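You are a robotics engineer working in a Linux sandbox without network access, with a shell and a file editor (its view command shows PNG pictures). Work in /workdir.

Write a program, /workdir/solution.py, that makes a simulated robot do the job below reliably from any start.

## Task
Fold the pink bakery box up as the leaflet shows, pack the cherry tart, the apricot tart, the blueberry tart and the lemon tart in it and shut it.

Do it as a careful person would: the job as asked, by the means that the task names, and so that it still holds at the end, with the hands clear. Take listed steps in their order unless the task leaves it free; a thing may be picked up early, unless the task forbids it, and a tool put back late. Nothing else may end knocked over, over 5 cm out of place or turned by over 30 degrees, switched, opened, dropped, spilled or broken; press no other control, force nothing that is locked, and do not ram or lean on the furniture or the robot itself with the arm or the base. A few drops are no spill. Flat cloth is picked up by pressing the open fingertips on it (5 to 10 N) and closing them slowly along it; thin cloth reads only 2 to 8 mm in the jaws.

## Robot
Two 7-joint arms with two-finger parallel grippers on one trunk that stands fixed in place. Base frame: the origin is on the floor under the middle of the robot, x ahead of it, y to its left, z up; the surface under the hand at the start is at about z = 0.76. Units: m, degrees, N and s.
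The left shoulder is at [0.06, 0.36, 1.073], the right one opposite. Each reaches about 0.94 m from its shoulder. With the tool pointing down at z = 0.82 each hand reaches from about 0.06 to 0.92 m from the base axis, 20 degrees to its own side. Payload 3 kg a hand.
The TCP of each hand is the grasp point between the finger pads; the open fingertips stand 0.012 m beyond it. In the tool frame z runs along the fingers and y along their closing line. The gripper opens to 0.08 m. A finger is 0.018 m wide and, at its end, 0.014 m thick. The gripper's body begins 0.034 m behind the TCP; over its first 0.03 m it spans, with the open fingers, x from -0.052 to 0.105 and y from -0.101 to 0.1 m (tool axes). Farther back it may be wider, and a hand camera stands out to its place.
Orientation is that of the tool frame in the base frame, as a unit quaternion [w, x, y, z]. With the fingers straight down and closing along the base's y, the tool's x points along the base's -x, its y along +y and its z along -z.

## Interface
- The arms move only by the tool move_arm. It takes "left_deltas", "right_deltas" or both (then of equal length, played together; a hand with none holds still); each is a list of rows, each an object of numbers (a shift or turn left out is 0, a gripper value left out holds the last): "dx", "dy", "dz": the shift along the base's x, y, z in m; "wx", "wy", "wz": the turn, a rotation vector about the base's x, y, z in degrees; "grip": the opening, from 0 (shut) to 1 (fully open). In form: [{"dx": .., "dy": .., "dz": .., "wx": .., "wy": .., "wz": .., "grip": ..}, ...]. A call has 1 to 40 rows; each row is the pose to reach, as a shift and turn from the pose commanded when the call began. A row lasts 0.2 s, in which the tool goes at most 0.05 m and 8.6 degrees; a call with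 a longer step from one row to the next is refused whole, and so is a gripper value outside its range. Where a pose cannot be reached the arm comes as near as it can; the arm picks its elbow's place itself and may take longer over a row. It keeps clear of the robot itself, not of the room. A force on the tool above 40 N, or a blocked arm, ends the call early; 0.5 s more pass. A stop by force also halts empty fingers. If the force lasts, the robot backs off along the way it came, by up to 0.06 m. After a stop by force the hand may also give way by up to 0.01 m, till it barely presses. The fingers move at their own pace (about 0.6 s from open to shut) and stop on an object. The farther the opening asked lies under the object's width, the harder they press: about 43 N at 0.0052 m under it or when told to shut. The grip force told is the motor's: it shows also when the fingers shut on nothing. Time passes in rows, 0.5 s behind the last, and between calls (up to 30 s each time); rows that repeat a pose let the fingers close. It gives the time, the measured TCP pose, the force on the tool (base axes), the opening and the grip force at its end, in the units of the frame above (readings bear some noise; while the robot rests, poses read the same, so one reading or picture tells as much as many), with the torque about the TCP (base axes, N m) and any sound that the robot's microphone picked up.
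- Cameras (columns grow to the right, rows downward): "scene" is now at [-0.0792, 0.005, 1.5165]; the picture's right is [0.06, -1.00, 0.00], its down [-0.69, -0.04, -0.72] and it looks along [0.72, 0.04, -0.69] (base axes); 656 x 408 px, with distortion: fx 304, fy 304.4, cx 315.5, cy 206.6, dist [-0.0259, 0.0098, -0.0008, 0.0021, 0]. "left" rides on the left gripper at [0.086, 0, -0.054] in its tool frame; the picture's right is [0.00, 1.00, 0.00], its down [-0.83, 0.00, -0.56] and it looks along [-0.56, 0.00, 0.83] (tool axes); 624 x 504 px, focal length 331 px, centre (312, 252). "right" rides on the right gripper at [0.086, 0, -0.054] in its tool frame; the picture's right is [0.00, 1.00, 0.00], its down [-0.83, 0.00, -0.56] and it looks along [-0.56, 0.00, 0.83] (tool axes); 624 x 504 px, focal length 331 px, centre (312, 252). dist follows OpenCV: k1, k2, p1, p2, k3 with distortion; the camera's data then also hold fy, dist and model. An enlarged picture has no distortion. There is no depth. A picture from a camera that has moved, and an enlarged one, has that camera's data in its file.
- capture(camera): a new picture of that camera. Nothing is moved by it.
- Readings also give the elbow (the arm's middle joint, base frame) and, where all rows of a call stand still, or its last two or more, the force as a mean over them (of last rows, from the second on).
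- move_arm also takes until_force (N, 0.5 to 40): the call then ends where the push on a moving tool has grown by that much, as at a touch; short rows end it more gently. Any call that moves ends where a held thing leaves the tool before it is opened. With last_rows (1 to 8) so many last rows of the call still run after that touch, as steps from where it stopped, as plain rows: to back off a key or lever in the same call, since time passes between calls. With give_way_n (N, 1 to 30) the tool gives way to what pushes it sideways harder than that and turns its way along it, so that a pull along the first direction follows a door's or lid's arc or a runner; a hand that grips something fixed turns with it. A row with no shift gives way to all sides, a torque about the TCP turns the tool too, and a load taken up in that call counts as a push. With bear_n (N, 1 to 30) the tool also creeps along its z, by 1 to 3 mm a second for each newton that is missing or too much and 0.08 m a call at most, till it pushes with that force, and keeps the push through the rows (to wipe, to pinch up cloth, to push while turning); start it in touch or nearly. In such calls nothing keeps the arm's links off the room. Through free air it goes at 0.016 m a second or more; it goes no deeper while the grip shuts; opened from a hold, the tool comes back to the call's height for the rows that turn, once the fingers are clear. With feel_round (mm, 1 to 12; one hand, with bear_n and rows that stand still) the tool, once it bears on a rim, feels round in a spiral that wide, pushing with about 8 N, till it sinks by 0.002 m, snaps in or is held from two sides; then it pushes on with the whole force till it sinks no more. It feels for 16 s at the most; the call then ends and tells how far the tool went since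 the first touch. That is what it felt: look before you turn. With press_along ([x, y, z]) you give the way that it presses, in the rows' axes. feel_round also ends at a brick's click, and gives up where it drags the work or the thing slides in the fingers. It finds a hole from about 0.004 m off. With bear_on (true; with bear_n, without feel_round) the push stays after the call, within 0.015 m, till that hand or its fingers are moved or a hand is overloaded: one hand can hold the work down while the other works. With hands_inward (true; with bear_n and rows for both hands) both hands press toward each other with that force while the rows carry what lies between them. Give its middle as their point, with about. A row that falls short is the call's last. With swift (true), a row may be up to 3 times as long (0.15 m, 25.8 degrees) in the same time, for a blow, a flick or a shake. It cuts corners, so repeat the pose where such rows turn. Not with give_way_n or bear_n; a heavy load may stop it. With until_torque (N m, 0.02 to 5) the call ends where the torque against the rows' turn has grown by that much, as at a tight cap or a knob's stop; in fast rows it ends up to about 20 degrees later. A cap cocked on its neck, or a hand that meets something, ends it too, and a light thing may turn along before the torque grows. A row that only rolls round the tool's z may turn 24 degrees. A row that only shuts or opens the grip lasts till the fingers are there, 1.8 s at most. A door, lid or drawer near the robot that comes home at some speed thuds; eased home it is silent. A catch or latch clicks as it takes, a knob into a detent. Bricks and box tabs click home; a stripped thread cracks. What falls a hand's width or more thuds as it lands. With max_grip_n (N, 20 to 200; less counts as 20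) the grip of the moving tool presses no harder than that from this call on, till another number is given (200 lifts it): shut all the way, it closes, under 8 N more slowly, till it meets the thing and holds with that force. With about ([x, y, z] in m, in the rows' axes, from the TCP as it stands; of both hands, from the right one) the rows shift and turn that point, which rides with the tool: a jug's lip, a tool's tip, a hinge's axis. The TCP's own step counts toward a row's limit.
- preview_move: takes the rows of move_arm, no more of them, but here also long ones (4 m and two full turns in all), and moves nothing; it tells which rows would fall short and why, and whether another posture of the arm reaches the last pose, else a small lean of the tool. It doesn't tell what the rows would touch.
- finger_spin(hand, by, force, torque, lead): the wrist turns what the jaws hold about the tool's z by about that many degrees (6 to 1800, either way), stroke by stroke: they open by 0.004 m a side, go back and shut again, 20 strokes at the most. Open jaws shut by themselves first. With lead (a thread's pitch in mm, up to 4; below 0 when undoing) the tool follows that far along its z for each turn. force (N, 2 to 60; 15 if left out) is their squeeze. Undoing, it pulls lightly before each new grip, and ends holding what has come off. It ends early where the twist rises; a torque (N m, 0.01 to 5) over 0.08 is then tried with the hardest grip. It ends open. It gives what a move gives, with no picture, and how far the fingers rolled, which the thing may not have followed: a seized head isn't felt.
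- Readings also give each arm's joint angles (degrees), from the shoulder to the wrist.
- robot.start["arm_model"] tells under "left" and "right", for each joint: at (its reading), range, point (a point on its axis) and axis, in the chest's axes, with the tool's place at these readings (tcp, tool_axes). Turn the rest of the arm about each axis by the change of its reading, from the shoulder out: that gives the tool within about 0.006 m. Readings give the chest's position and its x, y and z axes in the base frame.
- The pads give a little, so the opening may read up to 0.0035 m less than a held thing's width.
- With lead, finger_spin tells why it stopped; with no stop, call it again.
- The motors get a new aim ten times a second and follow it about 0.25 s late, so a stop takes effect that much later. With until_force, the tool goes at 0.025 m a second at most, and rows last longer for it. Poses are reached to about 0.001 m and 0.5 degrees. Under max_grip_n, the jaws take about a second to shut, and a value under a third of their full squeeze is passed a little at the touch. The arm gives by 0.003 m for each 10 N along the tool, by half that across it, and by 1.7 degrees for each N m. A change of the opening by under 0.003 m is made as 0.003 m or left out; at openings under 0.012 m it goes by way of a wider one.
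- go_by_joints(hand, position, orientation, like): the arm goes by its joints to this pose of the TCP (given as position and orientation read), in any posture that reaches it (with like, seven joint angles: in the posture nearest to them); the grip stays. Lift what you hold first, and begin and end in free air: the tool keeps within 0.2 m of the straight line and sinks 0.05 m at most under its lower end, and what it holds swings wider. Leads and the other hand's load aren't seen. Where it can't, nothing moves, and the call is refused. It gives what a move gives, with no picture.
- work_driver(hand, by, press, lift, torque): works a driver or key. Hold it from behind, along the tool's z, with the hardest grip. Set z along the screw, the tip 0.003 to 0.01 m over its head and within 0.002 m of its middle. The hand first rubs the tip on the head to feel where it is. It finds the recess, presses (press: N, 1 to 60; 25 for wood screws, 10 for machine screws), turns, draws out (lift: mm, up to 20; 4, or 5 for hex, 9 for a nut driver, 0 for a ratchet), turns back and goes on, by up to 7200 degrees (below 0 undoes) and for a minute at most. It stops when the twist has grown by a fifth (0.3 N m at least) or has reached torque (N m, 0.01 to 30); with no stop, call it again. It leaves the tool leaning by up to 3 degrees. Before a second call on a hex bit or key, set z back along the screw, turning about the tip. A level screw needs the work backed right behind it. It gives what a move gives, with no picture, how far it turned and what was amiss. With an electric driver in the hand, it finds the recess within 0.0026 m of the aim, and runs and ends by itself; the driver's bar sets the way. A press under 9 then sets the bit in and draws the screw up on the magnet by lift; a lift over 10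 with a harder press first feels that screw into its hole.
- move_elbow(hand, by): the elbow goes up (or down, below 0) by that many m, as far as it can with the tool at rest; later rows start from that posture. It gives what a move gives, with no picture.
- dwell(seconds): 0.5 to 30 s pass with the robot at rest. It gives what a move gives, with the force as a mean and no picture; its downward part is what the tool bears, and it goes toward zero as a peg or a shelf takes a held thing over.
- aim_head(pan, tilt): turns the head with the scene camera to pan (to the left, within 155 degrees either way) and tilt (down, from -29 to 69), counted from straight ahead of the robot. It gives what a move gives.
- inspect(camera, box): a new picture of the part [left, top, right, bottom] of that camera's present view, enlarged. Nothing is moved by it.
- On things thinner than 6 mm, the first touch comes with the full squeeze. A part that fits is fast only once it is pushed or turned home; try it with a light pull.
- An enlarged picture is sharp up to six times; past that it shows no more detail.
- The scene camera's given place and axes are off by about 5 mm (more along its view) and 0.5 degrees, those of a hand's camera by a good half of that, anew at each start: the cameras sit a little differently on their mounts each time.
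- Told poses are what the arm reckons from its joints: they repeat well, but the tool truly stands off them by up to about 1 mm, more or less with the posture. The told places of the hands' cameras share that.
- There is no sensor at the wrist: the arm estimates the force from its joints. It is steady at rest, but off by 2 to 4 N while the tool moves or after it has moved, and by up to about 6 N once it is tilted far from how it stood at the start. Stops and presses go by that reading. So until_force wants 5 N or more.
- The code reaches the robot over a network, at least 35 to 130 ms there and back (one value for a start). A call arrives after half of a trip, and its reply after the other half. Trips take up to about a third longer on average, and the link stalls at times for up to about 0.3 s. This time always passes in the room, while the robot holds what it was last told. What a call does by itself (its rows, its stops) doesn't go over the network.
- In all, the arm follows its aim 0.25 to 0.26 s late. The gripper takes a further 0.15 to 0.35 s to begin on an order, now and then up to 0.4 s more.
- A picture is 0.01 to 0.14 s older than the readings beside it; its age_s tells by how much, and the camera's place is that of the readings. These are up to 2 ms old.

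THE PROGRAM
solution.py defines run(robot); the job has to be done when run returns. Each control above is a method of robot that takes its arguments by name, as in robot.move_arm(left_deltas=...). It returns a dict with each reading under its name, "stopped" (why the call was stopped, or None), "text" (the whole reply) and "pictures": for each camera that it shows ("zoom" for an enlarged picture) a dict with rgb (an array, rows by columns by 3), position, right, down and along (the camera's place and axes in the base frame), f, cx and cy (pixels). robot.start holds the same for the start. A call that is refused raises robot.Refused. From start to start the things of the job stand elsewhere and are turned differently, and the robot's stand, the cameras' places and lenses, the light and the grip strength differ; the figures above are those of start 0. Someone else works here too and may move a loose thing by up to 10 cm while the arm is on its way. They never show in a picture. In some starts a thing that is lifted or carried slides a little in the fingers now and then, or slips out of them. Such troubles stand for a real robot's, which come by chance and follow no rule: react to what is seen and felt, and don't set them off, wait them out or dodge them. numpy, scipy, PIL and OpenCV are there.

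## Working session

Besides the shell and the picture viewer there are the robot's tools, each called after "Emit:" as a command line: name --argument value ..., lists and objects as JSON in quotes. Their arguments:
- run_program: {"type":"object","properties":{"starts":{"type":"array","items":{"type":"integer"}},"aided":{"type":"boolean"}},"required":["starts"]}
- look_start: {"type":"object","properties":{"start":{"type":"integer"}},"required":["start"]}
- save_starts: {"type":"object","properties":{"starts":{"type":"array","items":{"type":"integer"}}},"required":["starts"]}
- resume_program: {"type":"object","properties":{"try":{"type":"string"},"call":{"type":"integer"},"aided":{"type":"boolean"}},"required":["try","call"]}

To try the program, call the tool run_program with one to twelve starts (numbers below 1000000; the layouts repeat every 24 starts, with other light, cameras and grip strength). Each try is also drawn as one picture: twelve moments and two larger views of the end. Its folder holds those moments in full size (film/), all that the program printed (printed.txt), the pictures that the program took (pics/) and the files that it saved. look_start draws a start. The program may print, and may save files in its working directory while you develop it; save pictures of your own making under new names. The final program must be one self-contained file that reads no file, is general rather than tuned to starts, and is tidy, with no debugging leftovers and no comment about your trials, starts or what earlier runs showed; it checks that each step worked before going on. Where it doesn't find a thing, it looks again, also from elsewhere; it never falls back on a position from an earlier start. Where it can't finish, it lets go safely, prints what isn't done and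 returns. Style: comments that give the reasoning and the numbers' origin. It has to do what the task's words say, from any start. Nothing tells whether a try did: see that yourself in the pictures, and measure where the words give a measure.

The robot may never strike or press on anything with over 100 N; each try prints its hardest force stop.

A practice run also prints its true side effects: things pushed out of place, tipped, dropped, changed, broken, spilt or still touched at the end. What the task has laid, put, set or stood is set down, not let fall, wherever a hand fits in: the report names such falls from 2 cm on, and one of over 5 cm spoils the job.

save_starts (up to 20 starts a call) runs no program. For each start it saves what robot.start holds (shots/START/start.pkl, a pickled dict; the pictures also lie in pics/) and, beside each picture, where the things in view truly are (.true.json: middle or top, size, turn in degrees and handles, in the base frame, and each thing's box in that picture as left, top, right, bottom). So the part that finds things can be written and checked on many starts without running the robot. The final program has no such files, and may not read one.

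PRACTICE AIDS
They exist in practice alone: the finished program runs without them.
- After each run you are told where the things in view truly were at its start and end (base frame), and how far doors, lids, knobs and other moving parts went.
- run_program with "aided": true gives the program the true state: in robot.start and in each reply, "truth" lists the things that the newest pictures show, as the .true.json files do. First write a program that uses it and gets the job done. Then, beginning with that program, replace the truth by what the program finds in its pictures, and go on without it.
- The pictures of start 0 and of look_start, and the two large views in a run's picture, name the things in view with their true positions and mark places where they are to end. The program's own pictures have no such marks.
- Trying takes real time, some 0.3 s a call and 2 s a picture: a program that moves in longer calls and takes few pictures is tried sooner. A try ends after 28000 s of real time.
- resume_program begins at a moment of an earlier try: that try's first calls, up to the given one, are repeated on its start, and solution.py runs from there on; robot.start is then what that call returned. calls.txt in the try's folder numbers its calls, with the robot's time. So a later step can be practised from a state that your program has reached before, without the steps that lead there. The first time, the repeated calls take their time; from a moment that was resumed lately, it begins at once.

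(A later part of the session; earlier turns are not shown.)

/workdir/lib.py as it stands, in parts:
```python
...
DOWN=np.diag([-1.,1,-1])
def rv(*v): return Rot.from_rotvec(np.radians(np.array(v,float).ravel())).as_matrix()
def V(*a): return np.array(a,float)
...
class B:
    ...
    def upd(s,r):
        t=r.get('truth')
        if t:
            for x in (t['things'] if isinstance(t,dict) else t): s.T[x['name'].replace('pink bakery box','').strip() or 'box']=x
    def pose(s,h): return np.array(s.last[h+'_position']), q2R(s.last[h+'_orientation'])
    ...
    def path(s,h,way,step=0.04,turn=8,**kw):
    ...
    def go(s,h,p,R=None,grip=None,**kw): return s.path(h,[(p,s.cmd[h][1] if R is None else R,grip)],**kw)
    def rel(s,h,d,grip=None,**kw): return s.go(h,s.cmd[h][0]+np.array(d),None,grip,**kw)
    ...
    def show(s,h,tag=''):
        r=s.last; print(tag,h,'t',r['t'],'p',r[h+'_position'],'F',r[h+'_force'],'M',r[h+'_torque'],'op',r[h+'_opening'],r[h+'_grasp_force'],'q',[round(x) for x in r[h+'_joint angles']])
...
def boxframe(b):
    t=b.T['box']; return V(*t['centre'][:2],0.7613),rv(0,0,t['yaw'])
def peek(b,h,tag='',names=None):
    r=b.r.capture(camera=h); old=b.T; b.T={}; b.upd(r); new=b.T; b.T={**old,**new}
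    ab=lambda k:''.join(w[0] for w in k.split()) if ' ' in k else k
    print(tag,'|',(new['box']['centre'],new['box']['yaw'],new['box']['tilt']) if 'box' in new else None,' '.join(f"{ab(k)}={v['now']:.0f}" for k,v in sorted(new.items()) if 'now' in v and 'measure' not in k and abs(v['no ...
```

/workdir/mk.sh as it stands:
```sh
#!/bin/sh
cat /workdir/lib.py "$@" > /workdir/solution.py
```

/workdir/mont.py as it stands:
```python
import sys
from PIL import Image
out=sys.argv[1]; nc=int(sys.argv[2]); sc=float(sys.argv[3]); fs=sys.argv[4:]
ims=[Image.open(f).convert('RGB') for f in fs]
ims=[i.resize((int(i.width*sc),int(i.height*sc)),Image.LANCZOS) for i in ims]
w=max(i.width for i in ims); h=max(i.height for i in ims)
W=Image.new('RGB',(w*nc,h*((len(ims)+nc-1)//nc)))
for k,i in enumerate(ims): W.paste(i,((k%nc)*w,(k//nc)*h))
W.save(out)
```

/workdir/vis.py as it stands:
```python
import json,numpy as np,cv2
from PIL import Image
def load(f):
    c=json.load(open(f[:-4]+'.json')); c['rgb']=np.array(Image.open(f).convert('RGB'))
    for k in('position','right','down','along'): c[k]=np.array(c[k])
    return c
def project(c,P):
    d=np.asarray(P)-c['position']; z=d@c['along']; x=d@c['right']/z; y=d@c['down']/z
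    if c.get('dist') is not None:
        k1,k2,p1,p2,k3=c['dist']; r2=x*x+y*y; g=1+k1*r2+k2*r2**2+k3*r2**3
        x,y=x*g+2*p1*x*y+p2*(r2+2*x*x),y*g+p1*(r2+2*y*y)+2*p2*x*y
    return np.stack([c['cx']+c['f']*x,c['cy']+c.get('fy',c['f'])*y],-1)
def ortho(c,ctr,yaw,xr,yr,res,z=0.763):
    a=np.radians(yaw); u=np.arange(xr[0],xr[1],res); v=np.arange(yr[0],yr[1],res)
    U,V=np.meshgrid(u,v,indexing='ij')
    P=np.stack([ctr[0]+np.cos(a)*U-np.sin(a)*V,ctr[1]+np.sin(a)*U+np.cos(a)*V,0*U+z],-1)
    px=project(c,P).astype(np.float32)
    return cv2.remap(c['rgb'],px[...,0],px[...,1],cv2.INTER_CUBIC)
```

Emit:
run_program --starts '[0]' --aided true

```text
start 0: the program ran to its end; ended at 75 s after 47 calls; force stops 1, the hardest at 74 N; side effects: none; picture: runs/011_start0/film.png
truly, at the start (base frame, m): pink bakery box middle [0.686, -0.222, 0.761], turned 2.0 degrees; cherry tart middle [0.727, 0.36, 0.774], turned -85.0 degrees; pink bakery box inside top [0.686, -0.22, 0.763], turned 2.0 degrees; apricot tart middle [0.734, 0.272, 0.774], turned -62.0 degrees; blueberry tart middle [0.655, 0.354, 0.774], turned -39.0 degrees; lemon tart middle [0.662, 0.267, 0.774], turned -16.0 degrees; measure button middle [0.657, 0.497, 0.789], slid to -0.0 (shut 0.0, open 0.003); tin tart tray middle [0.695, 0.313, 0.766], turned -85.0 degrees; laser measure middle [0.675, 0.5, 0.773], turned 8.0 degrees; pink bakery box left back ear middle [0.566, -0.124, 0.761], turned to 0.0 degrees (shut 90.0, open 0.0); pink bakery box left side middle [0.569, -0.226, 0.761], turned to -0.0 degrees (shut 90.0, open 0.0); pink bakery box left lid wing middle [0.573, -0.023, 0.761], turned to 0.0 degrees (shut 90.0, open 0.0); pink bakery box back wall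 middle [0.683, -0.12, 0.761], turned to -0.0 degrees (shut 90.0, open 0.0); pink bakery box lid middle [0.679, -0.023, 0.761], turned to 0.0 degrees (shut 90.0, open 0.0); pink bakery box left front ear middle [0.573, -0.329, 0.761], turned to -0.0 degrees (shut 90.0, open 0.0); pink bakery box lid flap middle [0.676, 0.07, 0.761], turned to 0.0 degrees (shut 90.0, open 0.0)
truly, at the end (base frame, m): pink bakery box middle [0.711, -0.171, 0.761], turned 4.0 degrees; cherry tart middle [0.727, 0.36, 0.774], turned -85.0 degrees; pink bakery box inside top [0.711, -0.169, 0.763], turned 4.0 degrees; apricot tart middle [0.734, 0.272, 0.774], turned -62.0 degrees; blueberry tart middle [0.655, 0.354, 0.774], turned -39.0 degrees; lemon tart middle [0.662, 0.267, 0.774], turned -16.0 degrees; pink bakery box left side middle [0.608, -0.178, 0.784], turned to 61.6 degrees (shut 90.0, open 0.0); pink bakery box left back ear middle [0.6, -0.077, 0.784], turned to 0.0 degrees (shut 90.0, open 0.0); pink bakery box left front ear middle [0.615, -0.28, 0.784], turned to 0.0 degrees (shut 90.0, open 0.0); pink bakery box back wall middle [0.704, -0.069, 0.761], turned to 0.0 degrees (shut 90.0, open 0.0); pink bakery box front wall middle [0.719, -0.273, 0.762], turned to 0.0 degrees (shut 90.0, open 0.0); pink bakery box right side middle [0.828, -0.162, 0.762], turned to 0.5 degrees (shut 90.0, open 0.0); pink bakery box wall top middle [0.721, -0.301, 0.762], turned to -0.0 degrees (shut 90.0, open 0.0); pink bakery box right back ear middle [0.82, -0.061, 0.762], turned to 0.4 degrees (shut 90.0, open 0.0); pink bakery box lid middle [0.696, 0.028, 0.761], turned to 0.0 degrees (shut 90.0, open 0.0); pink bakery box inner wall middle [0.723, -0.33, 0.762], turned to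 -0.0 degrees (shut 90.0, open 0.0)
truly, parts that move: measure button slides from 0 (shut) to 3 (open) mm: -0 at the start, -0 to -0 on the way, -0 at the end; pink bakery box left back ear turns from 90 (shut) to 0 (open) degrees: 0 at the start, 0 to 0 on the way, 0 at the end; pink bakery box left side turns from 90 (shut) to 0 (open) degrees: -0 at the start, -0 to 119.2 on the way, 61.6 at the end; pink bakery box left lid wing turns from 90 (shut) to 0 (open) degrees: 0 at the start, 0 to 0 on the way, 0 at the end; pink bakery box back wall turns from 90 (shut) to 0 (open) degrees: -0 at the start, -0 to 0.1 on the way, 0 at the end; pink bakery box lid turns from 90 (shut) to 0 (open) degrees: 0 at the start, 0 to 0 on the way, 0 at the end; pink bakery box left front ear turns from 90 (shut) to 0 (open) degrees: -0 at the start, -0 to -0 on the way, 0 at the end; pink bakery box lid flap turns from 90 (shut) to 0 (open) degrees: 0 at the start, 0 to 0 on the way, 0 at the end
 reach, approached as far as the arm can: row 11 (row 11: the arm is stretched; short by 0.012 m and 5.0 degrees)']
 left t 49.9 p [0.6878, -0.1477, 0.8752] F [-0.8, -0.1, 1.0] M [-0.27, -0.22, -0.41] op 0.0799 0.1 q [33, 76, 24, 26, -23, 80, -123]
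   >> ['left hand out of reach, approached as far as the arm can: row 1 (row 1: the arm is stretched; short by 0.022 m and 0.0 degrees)']
hold left t 53.8 p [0.6861, -0.1495, 0.8378] F [0.2, 0.0, 0.7] M [-0.3, -0.1, -0.32] op 0.0799 0.0 q [33, 79, 22, 26, -23, 77, -123]
120 right t 57.6 p [0.5743, -0.177, 0.8039] F [-1.2, 2.5, 1.9] M [-0.57, -0.11, -0.26] op 0.0 33.7 q [43, 31, -32, 132, -65, -9, 85]
 | ([0.701, -0.171, 0.762], 4.0, 0) ls=62
free | ([0.701, -0.171, 0.762], 4.0, 0) ls=62
   >> ['right hand out of reach, approached as far as the arm can: row 15 (row 15: the arm would meet the other arm; short by 0.005 m and 0.0 degrees)']
140 right t 64.7 p [0.5778, -0.1771, 0.801] F [0.1, -2.5, 1.8] M [0.04, 0.05, 0.07] op 0.0 33.5 q [43, 32, -31, 132, -63, -9, 83]
 | ([0.703, -0.17, 0.762], 4.0, 0) ls=62
   >> ['right hand out of reach, approached as far as the arm can: row 1 (row 1: the arm would meet the other arm; short by 0.01 m and 0.0 degrees)']
free | ([0.703, -0.17, 0.762], 4.0, 0) ls=62
   >> ['right hand out of reach, approached as far as the arm can: row 13 (row 13: the arm would meet the other arm; short by 0.004 m and 0.0 degrees)']
160 right t 69.1 p [0.5777, -0.1774, 0.8011] F [1.3, -0.8, 1.8] M [-0.13, 0.14, -0.09] op 0.0 33.4 q [42, 32, -31, 131, -65, -9, 84]
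 | ([0.703, -0.17, 0.762], 4.0, 0) ls=62
   >> ['right hand out of reach, approached as far as the arm can: row 1 (row 1: the arm would meet the other arm; short by 0.024 m and 0.0 degrees)']
free | ([0.703, -0.17, 0.762], 4.0, 0) ls=62
   >> ['right hand out of reach, approached as far as the arm can: row 12 (row 12: the arm would meet the other arm; short by 0.005 m and 0.0 degrees)']
176 right t 73.3 p [0.5779, -0.1776, 0.801] F [0.9, -1.3, 3.0] M [-0.03, 0.11, -0.21] op 0.0 32.7 q [43, 32, -31, 132, -63, -9, 83]
 | ([0.703, -0.17, 0.762], 4.0, 0) ls=62
   >> ['right hand out of reach, approached as far as the arm can: row 2 (row 2: the arm would meet the other arm; short by 0.008 m and 0.0 degrees)', 'stops so far: 1, the hardest at 74 N', 'stopped in row 3 (right hand): the force on the tool passed its limit at 74 N (the readings are from after the stop); the commanded pose is now the me']
free | ([0.711, -0.171, 0.761], 4.0, 0) ls=62
```

```bash
cd /workdir; cat > pr.sh <<'E'
#!/bin/sh
d=$(ls -d /workdir/runs/* | tail -1); echo $d; grep -v '^truly' $d/printed.txt | head -${1:-200}
E
chmod +x pr.sh; ./pr.sh 16
```

```text
/workdir/runs/011_start0
press right t 5.2 p [0.6866, -0.1915, 0.7745] F [-3.8, -0.9, 9.1] M [-0.03, -0.07, 0.06] op 0.0799 0.1 q [14, 42, 1, 103, -1, 34, 14]
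dragged right t 7.6 p [0.6477, -0.1225, 0.7748] F [3.8, -2.6, 10.5] M [-0.05, 0.04, -0.01] op 0.0799 0.0 q [21, 40, 1, 107, -1, 33, 23]
dragged | ([0.659, -0.176, 0.762], 1.0, 0) bw=-0 fw=0 lbe=0 lfe=0 llw=0 ls=0 lid=0 rbe=0 rs=0 wt=0
grip right t 17.2 p [0.5276, -0.1786, 0.7614] F [0.1, -3.6, 3.2] M [-0.23, 0.32, 0.11] op 0.0029 43.5 q [61, 49, -16, 128, -99, 78, 88]
15 right t 19.3 p [0.5289, -0.1781, 0.7718] F [0.5, -1.3, 4.6] M [0.03, 0.1, -0.14] op 0.0029 43.2 q [57, 40, -16, 132, -102, 66, 76]
30 right t 21.3 p [0.5335, -0.1784, 0.7816] F [1.8, -1.7, 3.4] M [0.0, 0.01, -0.29] op 0.0029 43.8 q [52, 33, -16, 133, -101, 52, 60]
45 right t 23.4 p [0.5398, -0.1778, 0.7901] F [0.1, -0.6, 1.8] M [-0.03, -0.21, -0.26] op 0.0029 42.7 q [46, 29, -15, 132, -91, 42, 39]
60 right t 25.4 p [0.548, -0.178, 0.7962] F [-1.1, -1.0, 2.8] M [0.04, -0.34, -0.06] op 0.0029 43.2 q [40, 27, -12, 130, -73, 36, 12]
75 right t 27.5 p [0.5571, -0.1779, 0.7997] F [-1.4, -2.2, 3.1] M [0.19, -0.29, -0.07] op 0.0029 42.9 q [32, 28, -6, 126, -52, 40, -16]
90 right t 29.5 p [0.5674, -0.1776, 0.802] F [0.7, -1.7, 2.8] M [0.18, -0.13, -0.04] op 0.0029 42.7 q [26, 31, 1, 117, -36, 51, -37]
105 right t 31.6 p [0.5775, -0.1769, 0.8005] F [-0.9, -1.2, 2.1] M [0.01, -0.37, -0.02] op 0.0029 42.7 q [22, 38, 4, 105, -26, 66, -52]
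120 right t 33.6 p [0.5876, -0.1772, 0.7956] F [-0.1, 0.6, 4.2] M [0.2, -0.35, -0.03] op 0.0029 43.0 q [20, 47, 6, 90, -21, 83, -64]
held | ([0.66, -0.175, 0.762], 1.0, 0) ls=119
back right t 36.8 p [0.5491, -0.1778, 0.7969] F [0.4, -1.9, 4.1] M [0.2, 0.18, -0.12] op 0.0029 42.9 q [41, 28, -13, 130, -69, 36, 7]
free | ([0.659, -0.176, 0.762], 1.0, 0) ls=62
 right t 44.0 p [0.4887, -0.1792, 0.8016] F [1.1, -0.1, 4.0] M [-0.29, 0.25, -0.17] op 0.0 34.0 q [75, 38, -58, 147, -56, -24, 87]
```

```bash
cd /workdir
python3 - <<'E'
import sys; sys.path.insert(0,'/workdir')
from vis import *
T=[]
for s in range(24):
    c=load(f'/workdir/shots/{s}/pics/000_scene.png'); res=0.003
    o=ortho(c,(0,0),0,(0.45,1.15),(-0.85,0.6),res,z=0.761)[::-1,::-1].copy()
    o=np.clip(o*(110/o.mean()),0,255).astype(np.uint8)
    px=lambda x,y:(int((0.6-y)/res),int((1.15-x)/res))
    for x in(0.5,0.6,0.7,0.8,0.9,1.0):
        for y in np.arange(-0.8,0.6,0.1): cv2.circle(o,px(x,y),1,(0,255,255) if abs(y)>0.01 else (255,0,0),-1)
    cv2.circle(o,px(0.06,0.36),int(0.80/res),(0,255,0),1); cv2.circle(o,px(0.06,-0.36),int(0.80/res),(0,128,255),1)
    cv2.putText(o,str(s),(5,20),0,0.7,(255,255,0),2); T.append(o)
Image.fromarray(np.vstack([np.hstack(T[i*4:i*4+4]) for i in range(6)])).save('/workdir/pics/a.png')
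E
```

```text
(no output)
```

View /workdir/pics/a.png

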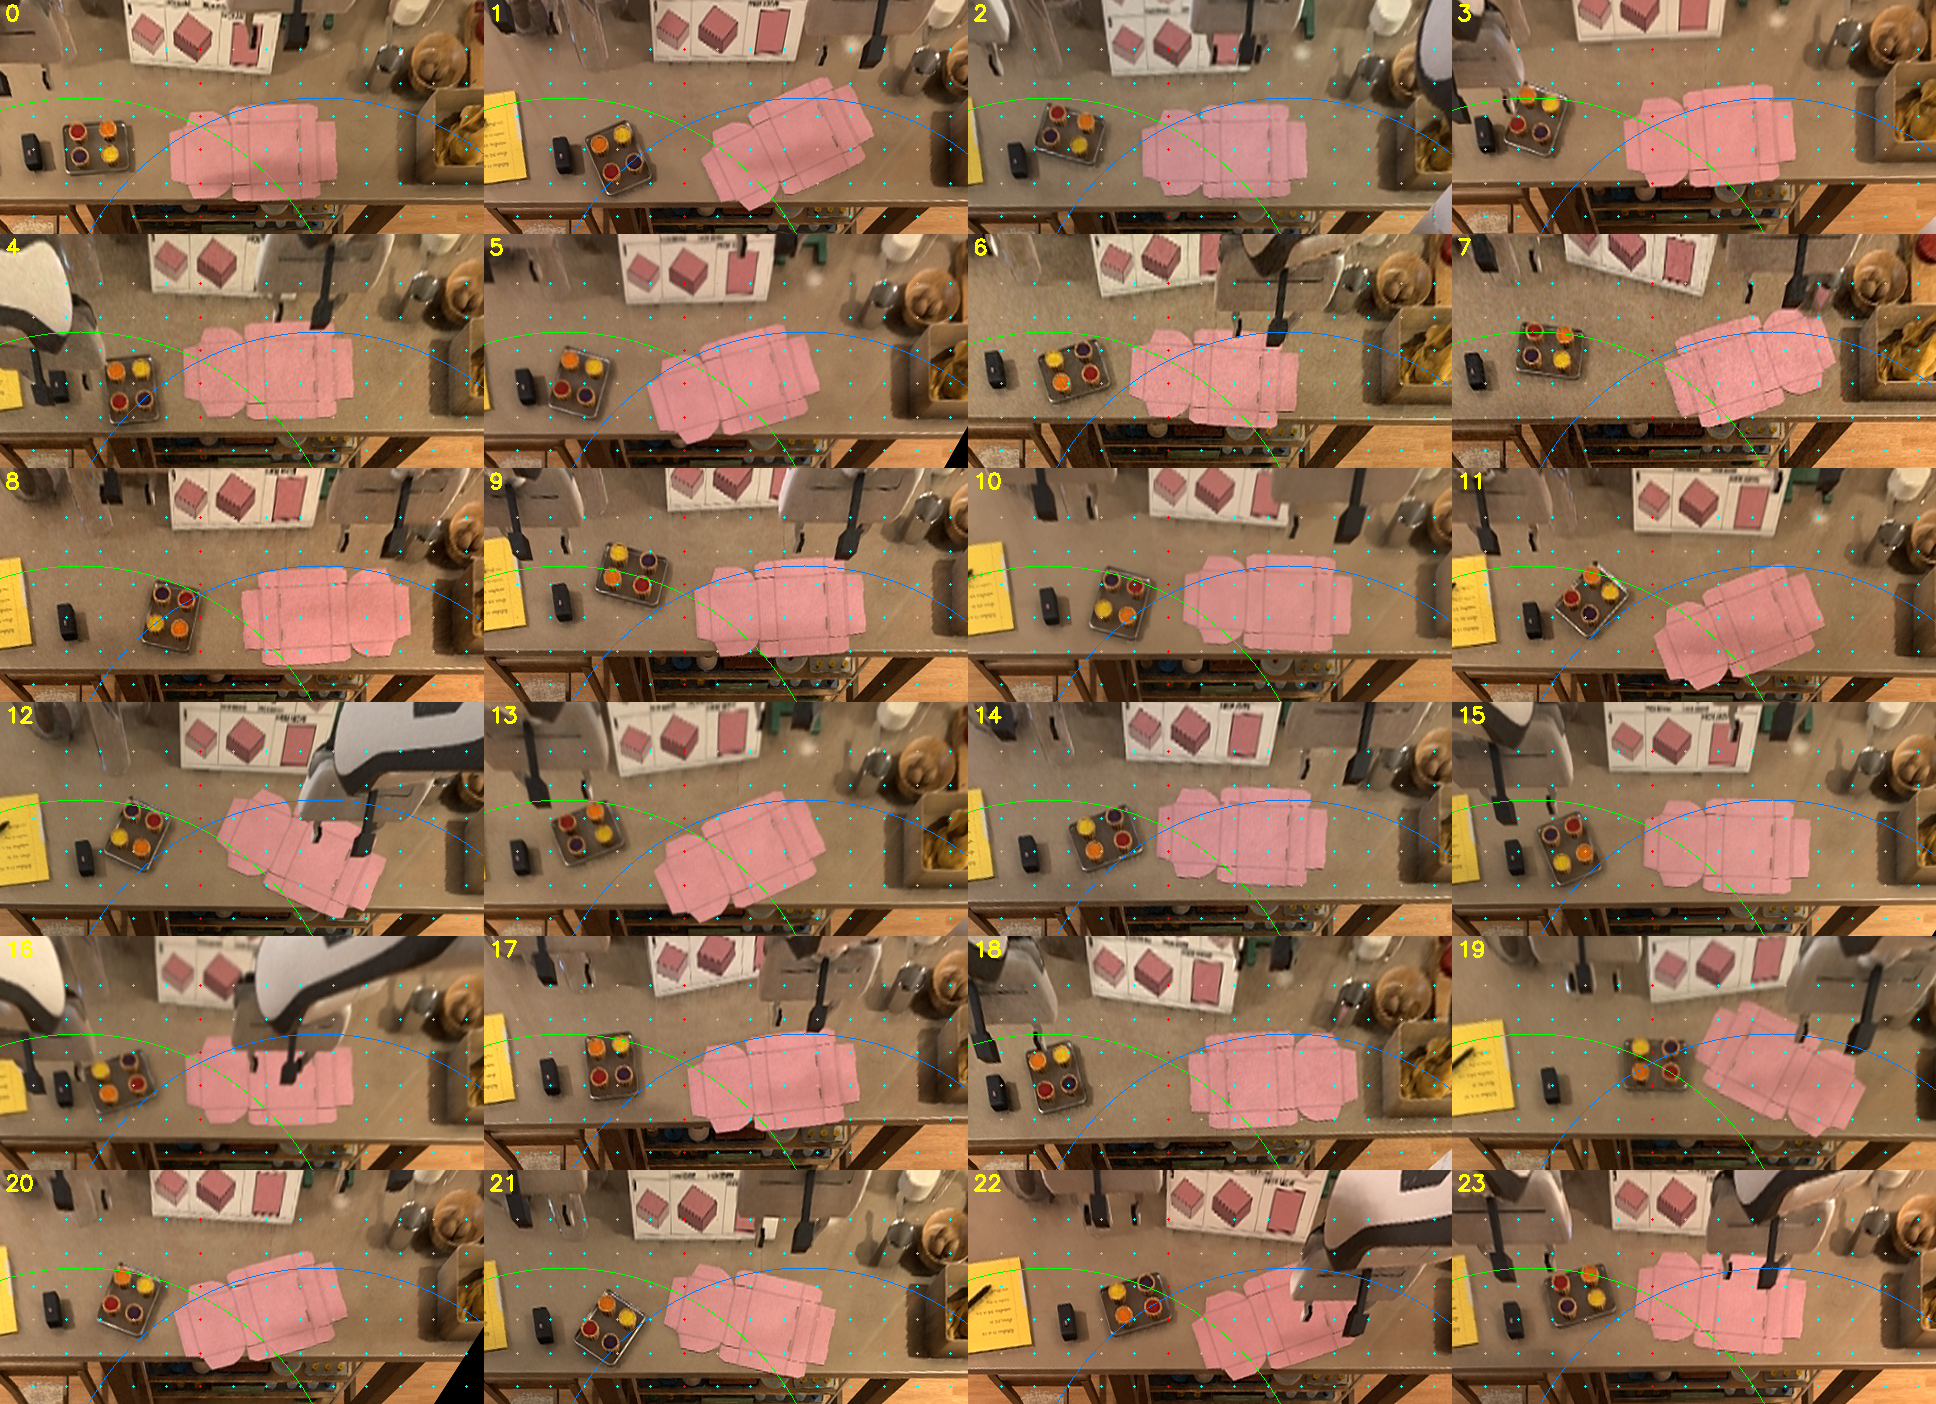

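```bash
cd /workdir
head -22 runs/011_start0/calls.txt | tr '\n' ';'; cat > ex/e8.py <<'E'
def run(robot):
    b=B(robot); peek(b,'right'); C,Rb=boxframe(b)
    p,R=b.pose('right'); ax=Rb[:,1]; H=C+Rb@V(-0.0915,0,0)
    print(b.last['right_opening'],R)
    # tip edge of the outer pad, in tool axes: y sign pointing outward/up
    sy=np.sign(R[2,1])
    tip=lambda op:V(0,sy*op/2,0.0105)
    c0=p+R@tip(0.003); print(Rb.T@(c0-H))
    def P(t,back,op,dr=0):
        c=c0+dr*(rv(ax*120)@Rb@V(-1,0,0))
        c=H+rv(ax*(t-120))@(c-H); Rh=rv(ax*-back)@R
        return c-Rh@tip(op),Rh
    for op,back in((0.013,5),(0.02,14),(0.028,25)):
        b.path('right',[(*b.cmd['right'],op/0.08)]); b.show('right',f'open {op}'); peek(b,'right')
        b.path('right',[P(122,back,op)],step=0.002,turn=3); b.show('right','moved'); peek(b,'right')
    for t0,t1 in((122,135),(135,150),(150,165),(165,178)):
        b.path('right',[P(t,30,0.028) for t in np.linspace(t0,t1,6)]); b.show('right',t1); peek(b,'right')
    b.path('right',[P(t,30,0.028) for t in np.linspace(178,90,20)]); b.show('right'); peek(b,'right')
    b.rel('right',[0,0,0.06]); peek(b,'right')
E
./mk.sh ex/e8.py
```

```text
1 2.2 s move_arm;2 4.3 s move_arm;3 5.2 s move_arm;4 7.6 s move_arm;5 9.1 s move_arm;6 9.2 s capture;7 9.3 s inspect;8 11.4 s move_arm;9 14.4 s go_by_joints;10 15.8 s move_arm;11 17.2 s move_arm;12 19.3 s move_arm;13 21.3 s move_arm;14 23.4 s move_arm;15 25.4 s move_arm;16 27.5 s move_arm;17 29.5 s move_arm;18 31.6 s move_arm;19 33.6 s move_arm;20 33.8 s capture;21 36.8 s move_arm;22 38.3 s move_arm;
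```

Emit:
resume_program --try "011_start0" --call 19 --aided true

```text
start 0: the program ran to its end; ended at 56 s after 25 calls; force stops 0; side effects: none; picture: runs/012_start0/film.png
truly, at the start (base frame, m): pink bakery box middle [0.686, -0.222, 0.761], turned 2.0 degrees; cherry tart middle [0.727, 0.36, 0.774], turned -85.0 degrees; pink bakery box inside top [0.686, -0.22, 0.763], turned 2.0 degrees; apricot tart middle [0.734, 0.272, 0.774], turned -62.0 degrees; blueberry tart middle [0.655, 0.354, 0.774], turned -39.0 degrees; lemon tart middle [0.662, 0.267, 0.774], turned -16.0 degrees; measure button middle [0.657, 0.497, 0.789], slid to -0.0 (shut 0.0, open 0.003); tin tart tray middle [0.695, 0.313, 0.766], turned -85.0 degrees; laser measure middle [0.675, 0.5, 0.773], turned 8.0 degrees; pink bakery box left back ear middle [0.566, -0.124, 0.761], turned to 0.0 degrees (shut 90.0, open 0.0); pink bakery box left side middle [0.569, -0.226, 0.761], turned to -0.0 degrees (shut 90.0, open 0.0); pink bakery box left lid wing middle [0.573, -0.023, 0.761], turned to 0.0 degrees (shut 90.0, open 0.0); pink bakery box back wall middle [0.683, -0.12, 0.761], turned to -0.0 degrees (shut 90.0, open 0.0); pink bakery box lid middle [0.679, -0.023, 0.761], turned to 0.0 degrees (shut 90.0, open 0.0); pink bakery box left front ear middle [0.573, -0.329, 0.761], turned to -0.0 degrees (shut 90.0, open 0.0); pink bakery box lid flap middle [0.676, 0.07, 0.761], turned to 0.0 degrees (shut 90.0, open 0.0)
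truly, at the end (base frame, m): pink bakery box middle [0.705, -0.163, 0.762], turned 7.0 degrees; cherry tart middle [0.727, 0.36, 0.774], turned -85.0 degrees; pink bakery box inside top [0.705, -0.162, 0.763], turned 7.0 degrees; apricot tart middle [0.734, 0.272, 0.774], turned -62.0 degrees; blueberry tart middle [0.655, 0.354, 0.774], turned -39.0 degrees; lemon tart middle [0.662, 0.267, 0.774], turned -16.0 degrees; pink bakery box left side middle [0.598, -0.176, 0.781], turned to 48.8 degrees (shut 90.0, open 0.0); pink bakery box left back ear middle [0.586, -0.075, 0.781], turned to 0.0 degrees (shut 90.0, open 0.0); pink bakery box left front ear middle [0.61, -0.278, 0.781], turned to 0.0 degrees (shut 90.0, open 0.0); pink bakery box back wall middle [0.693, -0.062, 0.762], turned to -0.0 degrees (shut 90.0, open 0.0); pink bakery box front wall middle [0.717, -0.265, 0.762], turned to 0.0 degrees (shut 90.0, open 0.0); pink bakery box wall top middle [0.721, -0.294, 0.762], turned to 0.0 degrees (shut 90.0, open 0.0); pink bakery box left lid wing middle [0.576, 0.025, 0.762], turned to 0.0 degrees (shut 90.0, open 0.0); pink bakery box inner wall middle [0.724, -0.322, 0.762], turned to 0.0 degrees (shut 90.0, open 0.0); pink bakery box lid middle [0.682, 0.034, 0.761], turned to -0.0 degrees (shut 90.0, open 0.0); measure button middle [0.657, 0.497, 0.789], slid to -0.0 (shut 0.0, open 0.003)
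truly, parts that move: measure button slides from 0 (shut) to 3 (open) mm: -0 at the start, -0 to -0 on the way, -0 at the end; pink bakery box left back ear turns from 90 (shut) to 0 (open) degrees: 0 at the start, 0 to 0 on the way, 0 at the end; pink bakery box left side turns from 90 (shut) to 0 (open) degrees: -0 at the start, -0 to 119.2 on the way, 48.8 at the end; pink bakery box left lid wing turns from 90 (shut) to 0 (open) degrees: 0 at the start, 0 to 0 on the way, 0 at the end; pink bakery box back wall turns from 90 (shut) to 0 (open) degrees: -0 at the start, -0 to 0.1 on the way, -0 at the end; pink bakery box lid turns from 90 (shut) to 0 (open) degrees: 0 at the start, 0 to 0 on the way, -0 at the end; pink bakery box left front ear turns from 90 (shut) to 0 (open) degrees: -0 at the start, -0 to -0 on the way, 0 at the end; pink bakery box lid flap turns from 90 (shut) to 0 (open) degrees: 0 at the start, 0 to 0 on the way, 0 at the end
 | ([0.66, -0.175, 0.762], 1.0, 0) ls=119
0.0029 [[ 0.2636 -0.8689 -0.4189]
 [-0.8633 -0.0188 -0.5043]
 [ 0.4303  0.4946 -0.7552]]
[ 0.0132 -0.006   0.0273]
open 0.013 right t 35.0 p [0.5872, -0.177, 0.7962] F [-0.5, 1.9, 3.3] M [0.0, -0.35, 0.04] op 0.0131 1.6 q [20, 47, 6, 90, -20, 83, -64]
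 | ([0.674, -0.173, 0.762], 3.0, 0) ls=96
moved right t 36.4 p [0.5921, -0.1765, 0.7947] F [-1.0, 1.3, 7.4] M [0.26, -0.33, 0.04] op 0.0128 0.4 q [20, 45, 6, 93, -22, 78, -61]
 | ([0.681, -0.169, 0.762], 5.0, 0) ls=93
open 0.02 right t 37.6 p [0.5921, -0.177, 0.794] F [-0.4, 0.1, 5.1] M [0.1, -0.26, -0.05] op 0.0202 1.1 q [20, 45, 6, 93, -22, 78, -61]
 | ([0.687, -0.167, 0.761], 6.0, 0) ls=80
moved right t 39.0 p [0.5949, -0.177, 0.795] F [-1.4, 1.5, 2.4] M [-0.17, -0.21, 0.0] op 0.02 0.1 q [21, 41, 4, 100, -25, 68, -54]
 | ([0.695, -0.166, 0.763], 7.0, 1) ls=70
open 0.028 right t 40.2 p [0.5948, -0.1769, 0.7951] F [-1.3, 1.4, 2.5] M [-0.17, -0.19, 0.0] op 0.0281 0.0 q [21, 41, 4, 100, -25, 68, -55]
 | ([0.696, -0.165, 0.761], 7.0, 0) ls=67
moved right t 41.8 p [0.5966, -0.1761, 0.7966] F [-0.7, -0.5, 3.1] M [0.01, -0.27, -0.16] op 0.0279 0.0 q [24, 37, 2, 108, -31, 57, -45]
 | ([0.7, -0.164, 0.762], 7.0, 0) ls=62
135 right t 43.7 p [0.6022, -0.1767, 0.7932] F [-0.4, -0.6, 4.0] M [-0.01, -0.16, -0.03] op 0.0279 0.0 q [25, 36, 0, 110, -35, 53, -40]
 | ([0.703, -0.163, 0.762], 8.0, 0) ls=62
150 right t 45.8 p [0.6074, -0.1761, 0.7876] F [-0.3, -0.5, 4.1] M [0.15, -0.15, -0.11] op 0.0279 0.1 q [25, 38, 0, 108, -35, 53, -40]
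 | ([0.705, -0.163, 0.762], 8.0, 0) ls=62
165 right t 47.8 p [0.6111, -0.1764, 0.7812] F [-1.5, -0.1, 4.5] M [0.06, -0.25, 0.12] op 0.0279 0.1 q [25, 39, 0, 108, -35, 52, -40]
 | ([0.71, -0.162, 0.761], 8.0, 0) ls=56
178 right t 49.8 p [0.6126, -0.1762, 0.7772] F [-3.5, -2.6, 11.9] M [0.12, -0.24, 0.02] op 0.0277 0.1 q [25, 39, 0, 107, -35, 52, -40]
 | ([0.717, -0.16, 0.761], 9.0, 0) ls=48
 right t 54.6 p [0.5801, -0.1768, 0.8014] F [2.9, 0.3, 1.8] M [0.02, 0.12, -0.29] op 0.0279 0.0 q [25, 33, 1, 114, -35, 52, -38]
 | ([0.705, -0.163, 0.762], 7.0, 0) ls=49
 | ([0.705, -0.163, 0.762], 7.0, 0) ls=49
```

```bash
cd /workdir
cat > ex/e9.py <<'E'
def run(robot):
    b=B(robot); C,Rb=boxframe(b)
    for name,R,g,N in(('shut',DOWN,0,0.005),('shut hard',DOWN,0,0.009),('open',DOWN,1,0.005),('open hard',DOWN,1,0.009),('tilt-15',rv(0,-15,0)@DOWN,1,0.005),('tilt-30',rv(0,-30,0)@DOWN,1,0.005),('tilt-45',rv(0,-45,0)@DOWN,1,0.005),('tilt-30 shut',rv(0,-30,0)@DOWN,0,0.005),('roll 10',rv(10,0,0)@DOWN,0,0.005)):
        b.go('right',C+V(0,0,0.025),R,g); b.rel('right',[0,0,-0.02],until_force=6); z=b.pose('right')[0][2]
        b.rel('right',[0,0,-N]); F0=np.array(b.last['right_force']); out=[]
        for d in(0.04,-0.04):
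            c0=V(*b.T['box']['centre']); p0=b.pose('right')[0]
            b.rel('right',[0,d,0],step=0.005); b.upd(robot.capture(camera='right'))
            out.append((round((b.T['box']['centre'][1]-c0[1])/(b.pose('right')[0][1]-p0[1]),2),b.last['right_force']))
        print(name,z,F0,out); b.rel('right',[0,0,0.02]); C,Rb=boxframe(b)
    for d in(0.04,-0.04):
        b.rel('right',[0,d,0],step=0.005); b.show('right','air')
E
./mk.sh ex/e9.py
```

```text
(no output)
```

Emit:
run_program --starts '[0]' --aided true

```text
start 0: the program ran to its end; ended at 88 s after 74 calls; force stops 0; side effects: none; picture: runs/013_start0/film.png
truly, at the start (base frame, m): pink bakery box middle [0.686, -0.222, 0.761], turned 2.0 degrees; cherry tart middle [0.727, 0.36, 0.774], turned -85.0 degrees; pink bakery box inside top [0.686, -0.22, 0.763], turned 2.0 degrees; apricot tart middle [0.734, 0.272, 0.774], turned -62.0 degrees; blueberry tart middle [0.655, 0.354, 0.774], turned -39.0 degrees; lemon tart middle [0.662, 0.267, 0.774], turned -16.0 degrees; measure button middle [0.657, 0.497, 0.789], slid to -0.0 (shut 0.0, open 0.003); tin tart tray middle [0.695, 0.313, 0.766], turned -85.0 degrees; laser measure middle [0.675, 0.5, 0.773], turned 8.0 degrees; pink bakery box left back ear middle [0.566, -0.124, 0.761], turned to 0.0 degrees (shut 90.0, open 0.0); pink bakery box left side middle [0.569, -0.226, 0.761], turned to -0.0 degrees (shut 90.0, open 0.0); pink bakery box left lid wing middle [0.573, -0.023, 0.761], turned to 0.0 degrees (shut 90.0, open 0.0); pink bakery box back wall middle [0.683, -0.12, 0.761], turned to -0.0 degrees (shut 90.0, open 0.0); pink bakery box lid middle [0.679, -0.023, 0.761], turned to 0.0 degrees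 (shut 90.0, open 0.0); pink bakery box left front ear middle [0.573, -0.329, 0.761], turned to -0.0 degrees (shut 90.0, open 0.0); pink bakery box lid flap middle [0.676, 0.07, 0.761], turned to 0.0 degrees (shut 90.0, open 0.0)
truly, at the end (base frame, m): pink bakery box middle [0.703, -0.218, 0.762], turned 0.0 degrees; cherry tart middle [0.727, 0.36, 0.774], turned -85.0 degrees; pink bakery box inside top [0.703, -0.216, 0.763], turned 0.0 degrees; apricot tart middle [0.734, 0.272, 0.774], turned -62.0 degrees; blueberry tart middle [0.655, 0.354, 0.774], turned -39.0 degrees; lemon tart middle [0.662, 0.267, 0.774], turned -16.0 degrees; pink bakery box front wall middle [0.703, -0.32, 0.762], turned to 0.0 degrees (shut 90.0, open 0.0); pink bakery box back wall middle [0.704, -0.116, 0.762], turned to -0.0 degrees (shut 90.0, open 0.0); pink bakery box left side middle [0.586, -0.218, 0.762], turned to 0.0 degrees (shut 90.0, open 0.0); pink bakery box right side middle [0.821, -0.218, 0.762], turned to 0.0 degrees (shut 90.0, open 0.0); pink bakery box wall top middle [0.703, -0.349, 0.762], turned to -0.0 degrees (shut 90.0, open 0.0); pink bakery box left front ear middle [0.586, -0.32, 0.762], turned to 0.0 degrees (shut 90.0, open 0.0); pink bakery box left back ear middle [0.587, -0.116, 0.762], turned to 0.1 degrees (shut 90.0, open 0.0); pink bakery box right front ear middle [0.82, -0.321, 0.762], turned to 0.0 degrees (shut 90.0, open 0.0); pink bakery box right back ear middle [0.821, -0.117, 0.762], turned to 0.0 degrees (shut 90.0, open 0.0); pink bakery box inner wall middle [0.703, -0.378, 0.762], turned to -0.0 degrees (shut 90.0, open 0.0)
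truly, parts that move: measure button slides from 0 (shut) to 3 (open) mm: -0 at the start, -0 to -0 on the way, -0 at the end; pink bakery box left back ear turns from 90 (shut) to 0 (open) degrees: 0 at the start, 0 to 0.1 on the way, 0.1 at the end; pink bakery box left side turns from 90 (shut) to 0 (open) degrees: -0 at the start, -0 to -0 on the way, 0 at the end; pink bakery box left lid wing turns from 90 (shut) to 0 (open) degrees: 0 at the start, 0 to 0 on the way, 0 at the end; pink bakery box back wall turns from 90 (shut) to 0 (open) degrees: -0 at the start, -0 to -0 on the way, -0 at the end; pink bakery box lid turns from 90 (shut) to 0 (open) degrees: 0 at the start, 0 to 0 on the way, 0 at the end; pink bakery box left front ear turns from 90 (shut) to 0 (open) degrees: -0 at the start, -0 to -0 on the way, 0 at the end; pink bakery box lid flap turns from 90 (shut) to 0 (open) degrees: 0 at the start, 0 to 0 on the way, 0 at the end
shut 0.7746 [-4.  -0.2 13.6] [(np.float64(0.91), [1.9, -5.1, 11.6]), (np.float64(0.91), [-3.3, 3.4, 18.6])]
shut hard 0.7748 [-5.1 -2.5 20.8] [(np.float64(0.94), [1.1, -8.4, 19.0]), (np.float64(0.94), [-1.9, 6.0, 18.8])]
open 0.7752 [-3.9 -2.  12.7] [(np.float64(0.56), [0.8, -4.6, 12.3]), (np.float64(0.74), [0.2, 5.2, 11.7])]
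open hard 0.7749 [-4.6 -2.4 19.8] [(np.float64(0.7), [-0.5, -7.5, 19.7]), (np.float64(0.78), [-1.0, 7.5, 19.2])]
tilt-15 0.7768 [-0.8 -0.9 13. ] [(np.float64(0.8), [-0.1, -4.6, 13.3]), (np.float64(0.73), [-0.6, 4.8, 11.4])]
tilt-30 0.7778 [-3.  -2.6 12.3] [(np.float64(0.84), [-1.1, -5.0, 13.2]), (np.float64(0.89), [0.0, 3.8, 9.5])]
tilt-45 0.7911 [ 3.2 -2.4 10.9] [(np.float64(0.86), [2.4, -5.8, 12.9]), (np.float64(0.83), [-1.1, 4.5, 11.9])]
tilt-30 shut 0.7778 [-0.7 -0.1 12. ] [(np.float64(0.88), [0.6, -7.4, 11.7]), (np.float64(0.89), [-1.4, 2.5, 13.3])]
roll 10 0.7766 [-4.   0.5 11.7] [(np.float64(0.95), [-0.2, -5.1, 13.3]), (np.float64(0.95), [1.6, 3.8, 10.3])]
air right t 86.0 p [0.7015, -0.1793, 0.7915] F [1.6, -0.8, 3.1] M [-0.02, -0.12, -0.06] op 0.0 33.5 q [2, 43, 13, 101, 1, 35, 10]
air right t 88.3 p [0.7021, -0.2199, 0.7916] F [1.0, 2.2, 3.5] M [-0.48, 0.13, -0.15] op 0.0 33.0 q [-2, 42, 13, 103, 2, 34, 7]
```

```bash
cd /workdir
ls runs/011_start0/film; python3 mont.py pics/a.png 3 1 $(ls runs/011_start0/film/* | tail -6)
```

```text
00_0s.png
01_5s.png
02_9s.png
03_21s.png
04_27s.png
05_34s.png
06_40s.png
07_47s.png
08_52s.png
09_65s.png
10_70s.png
11_75s.png
```

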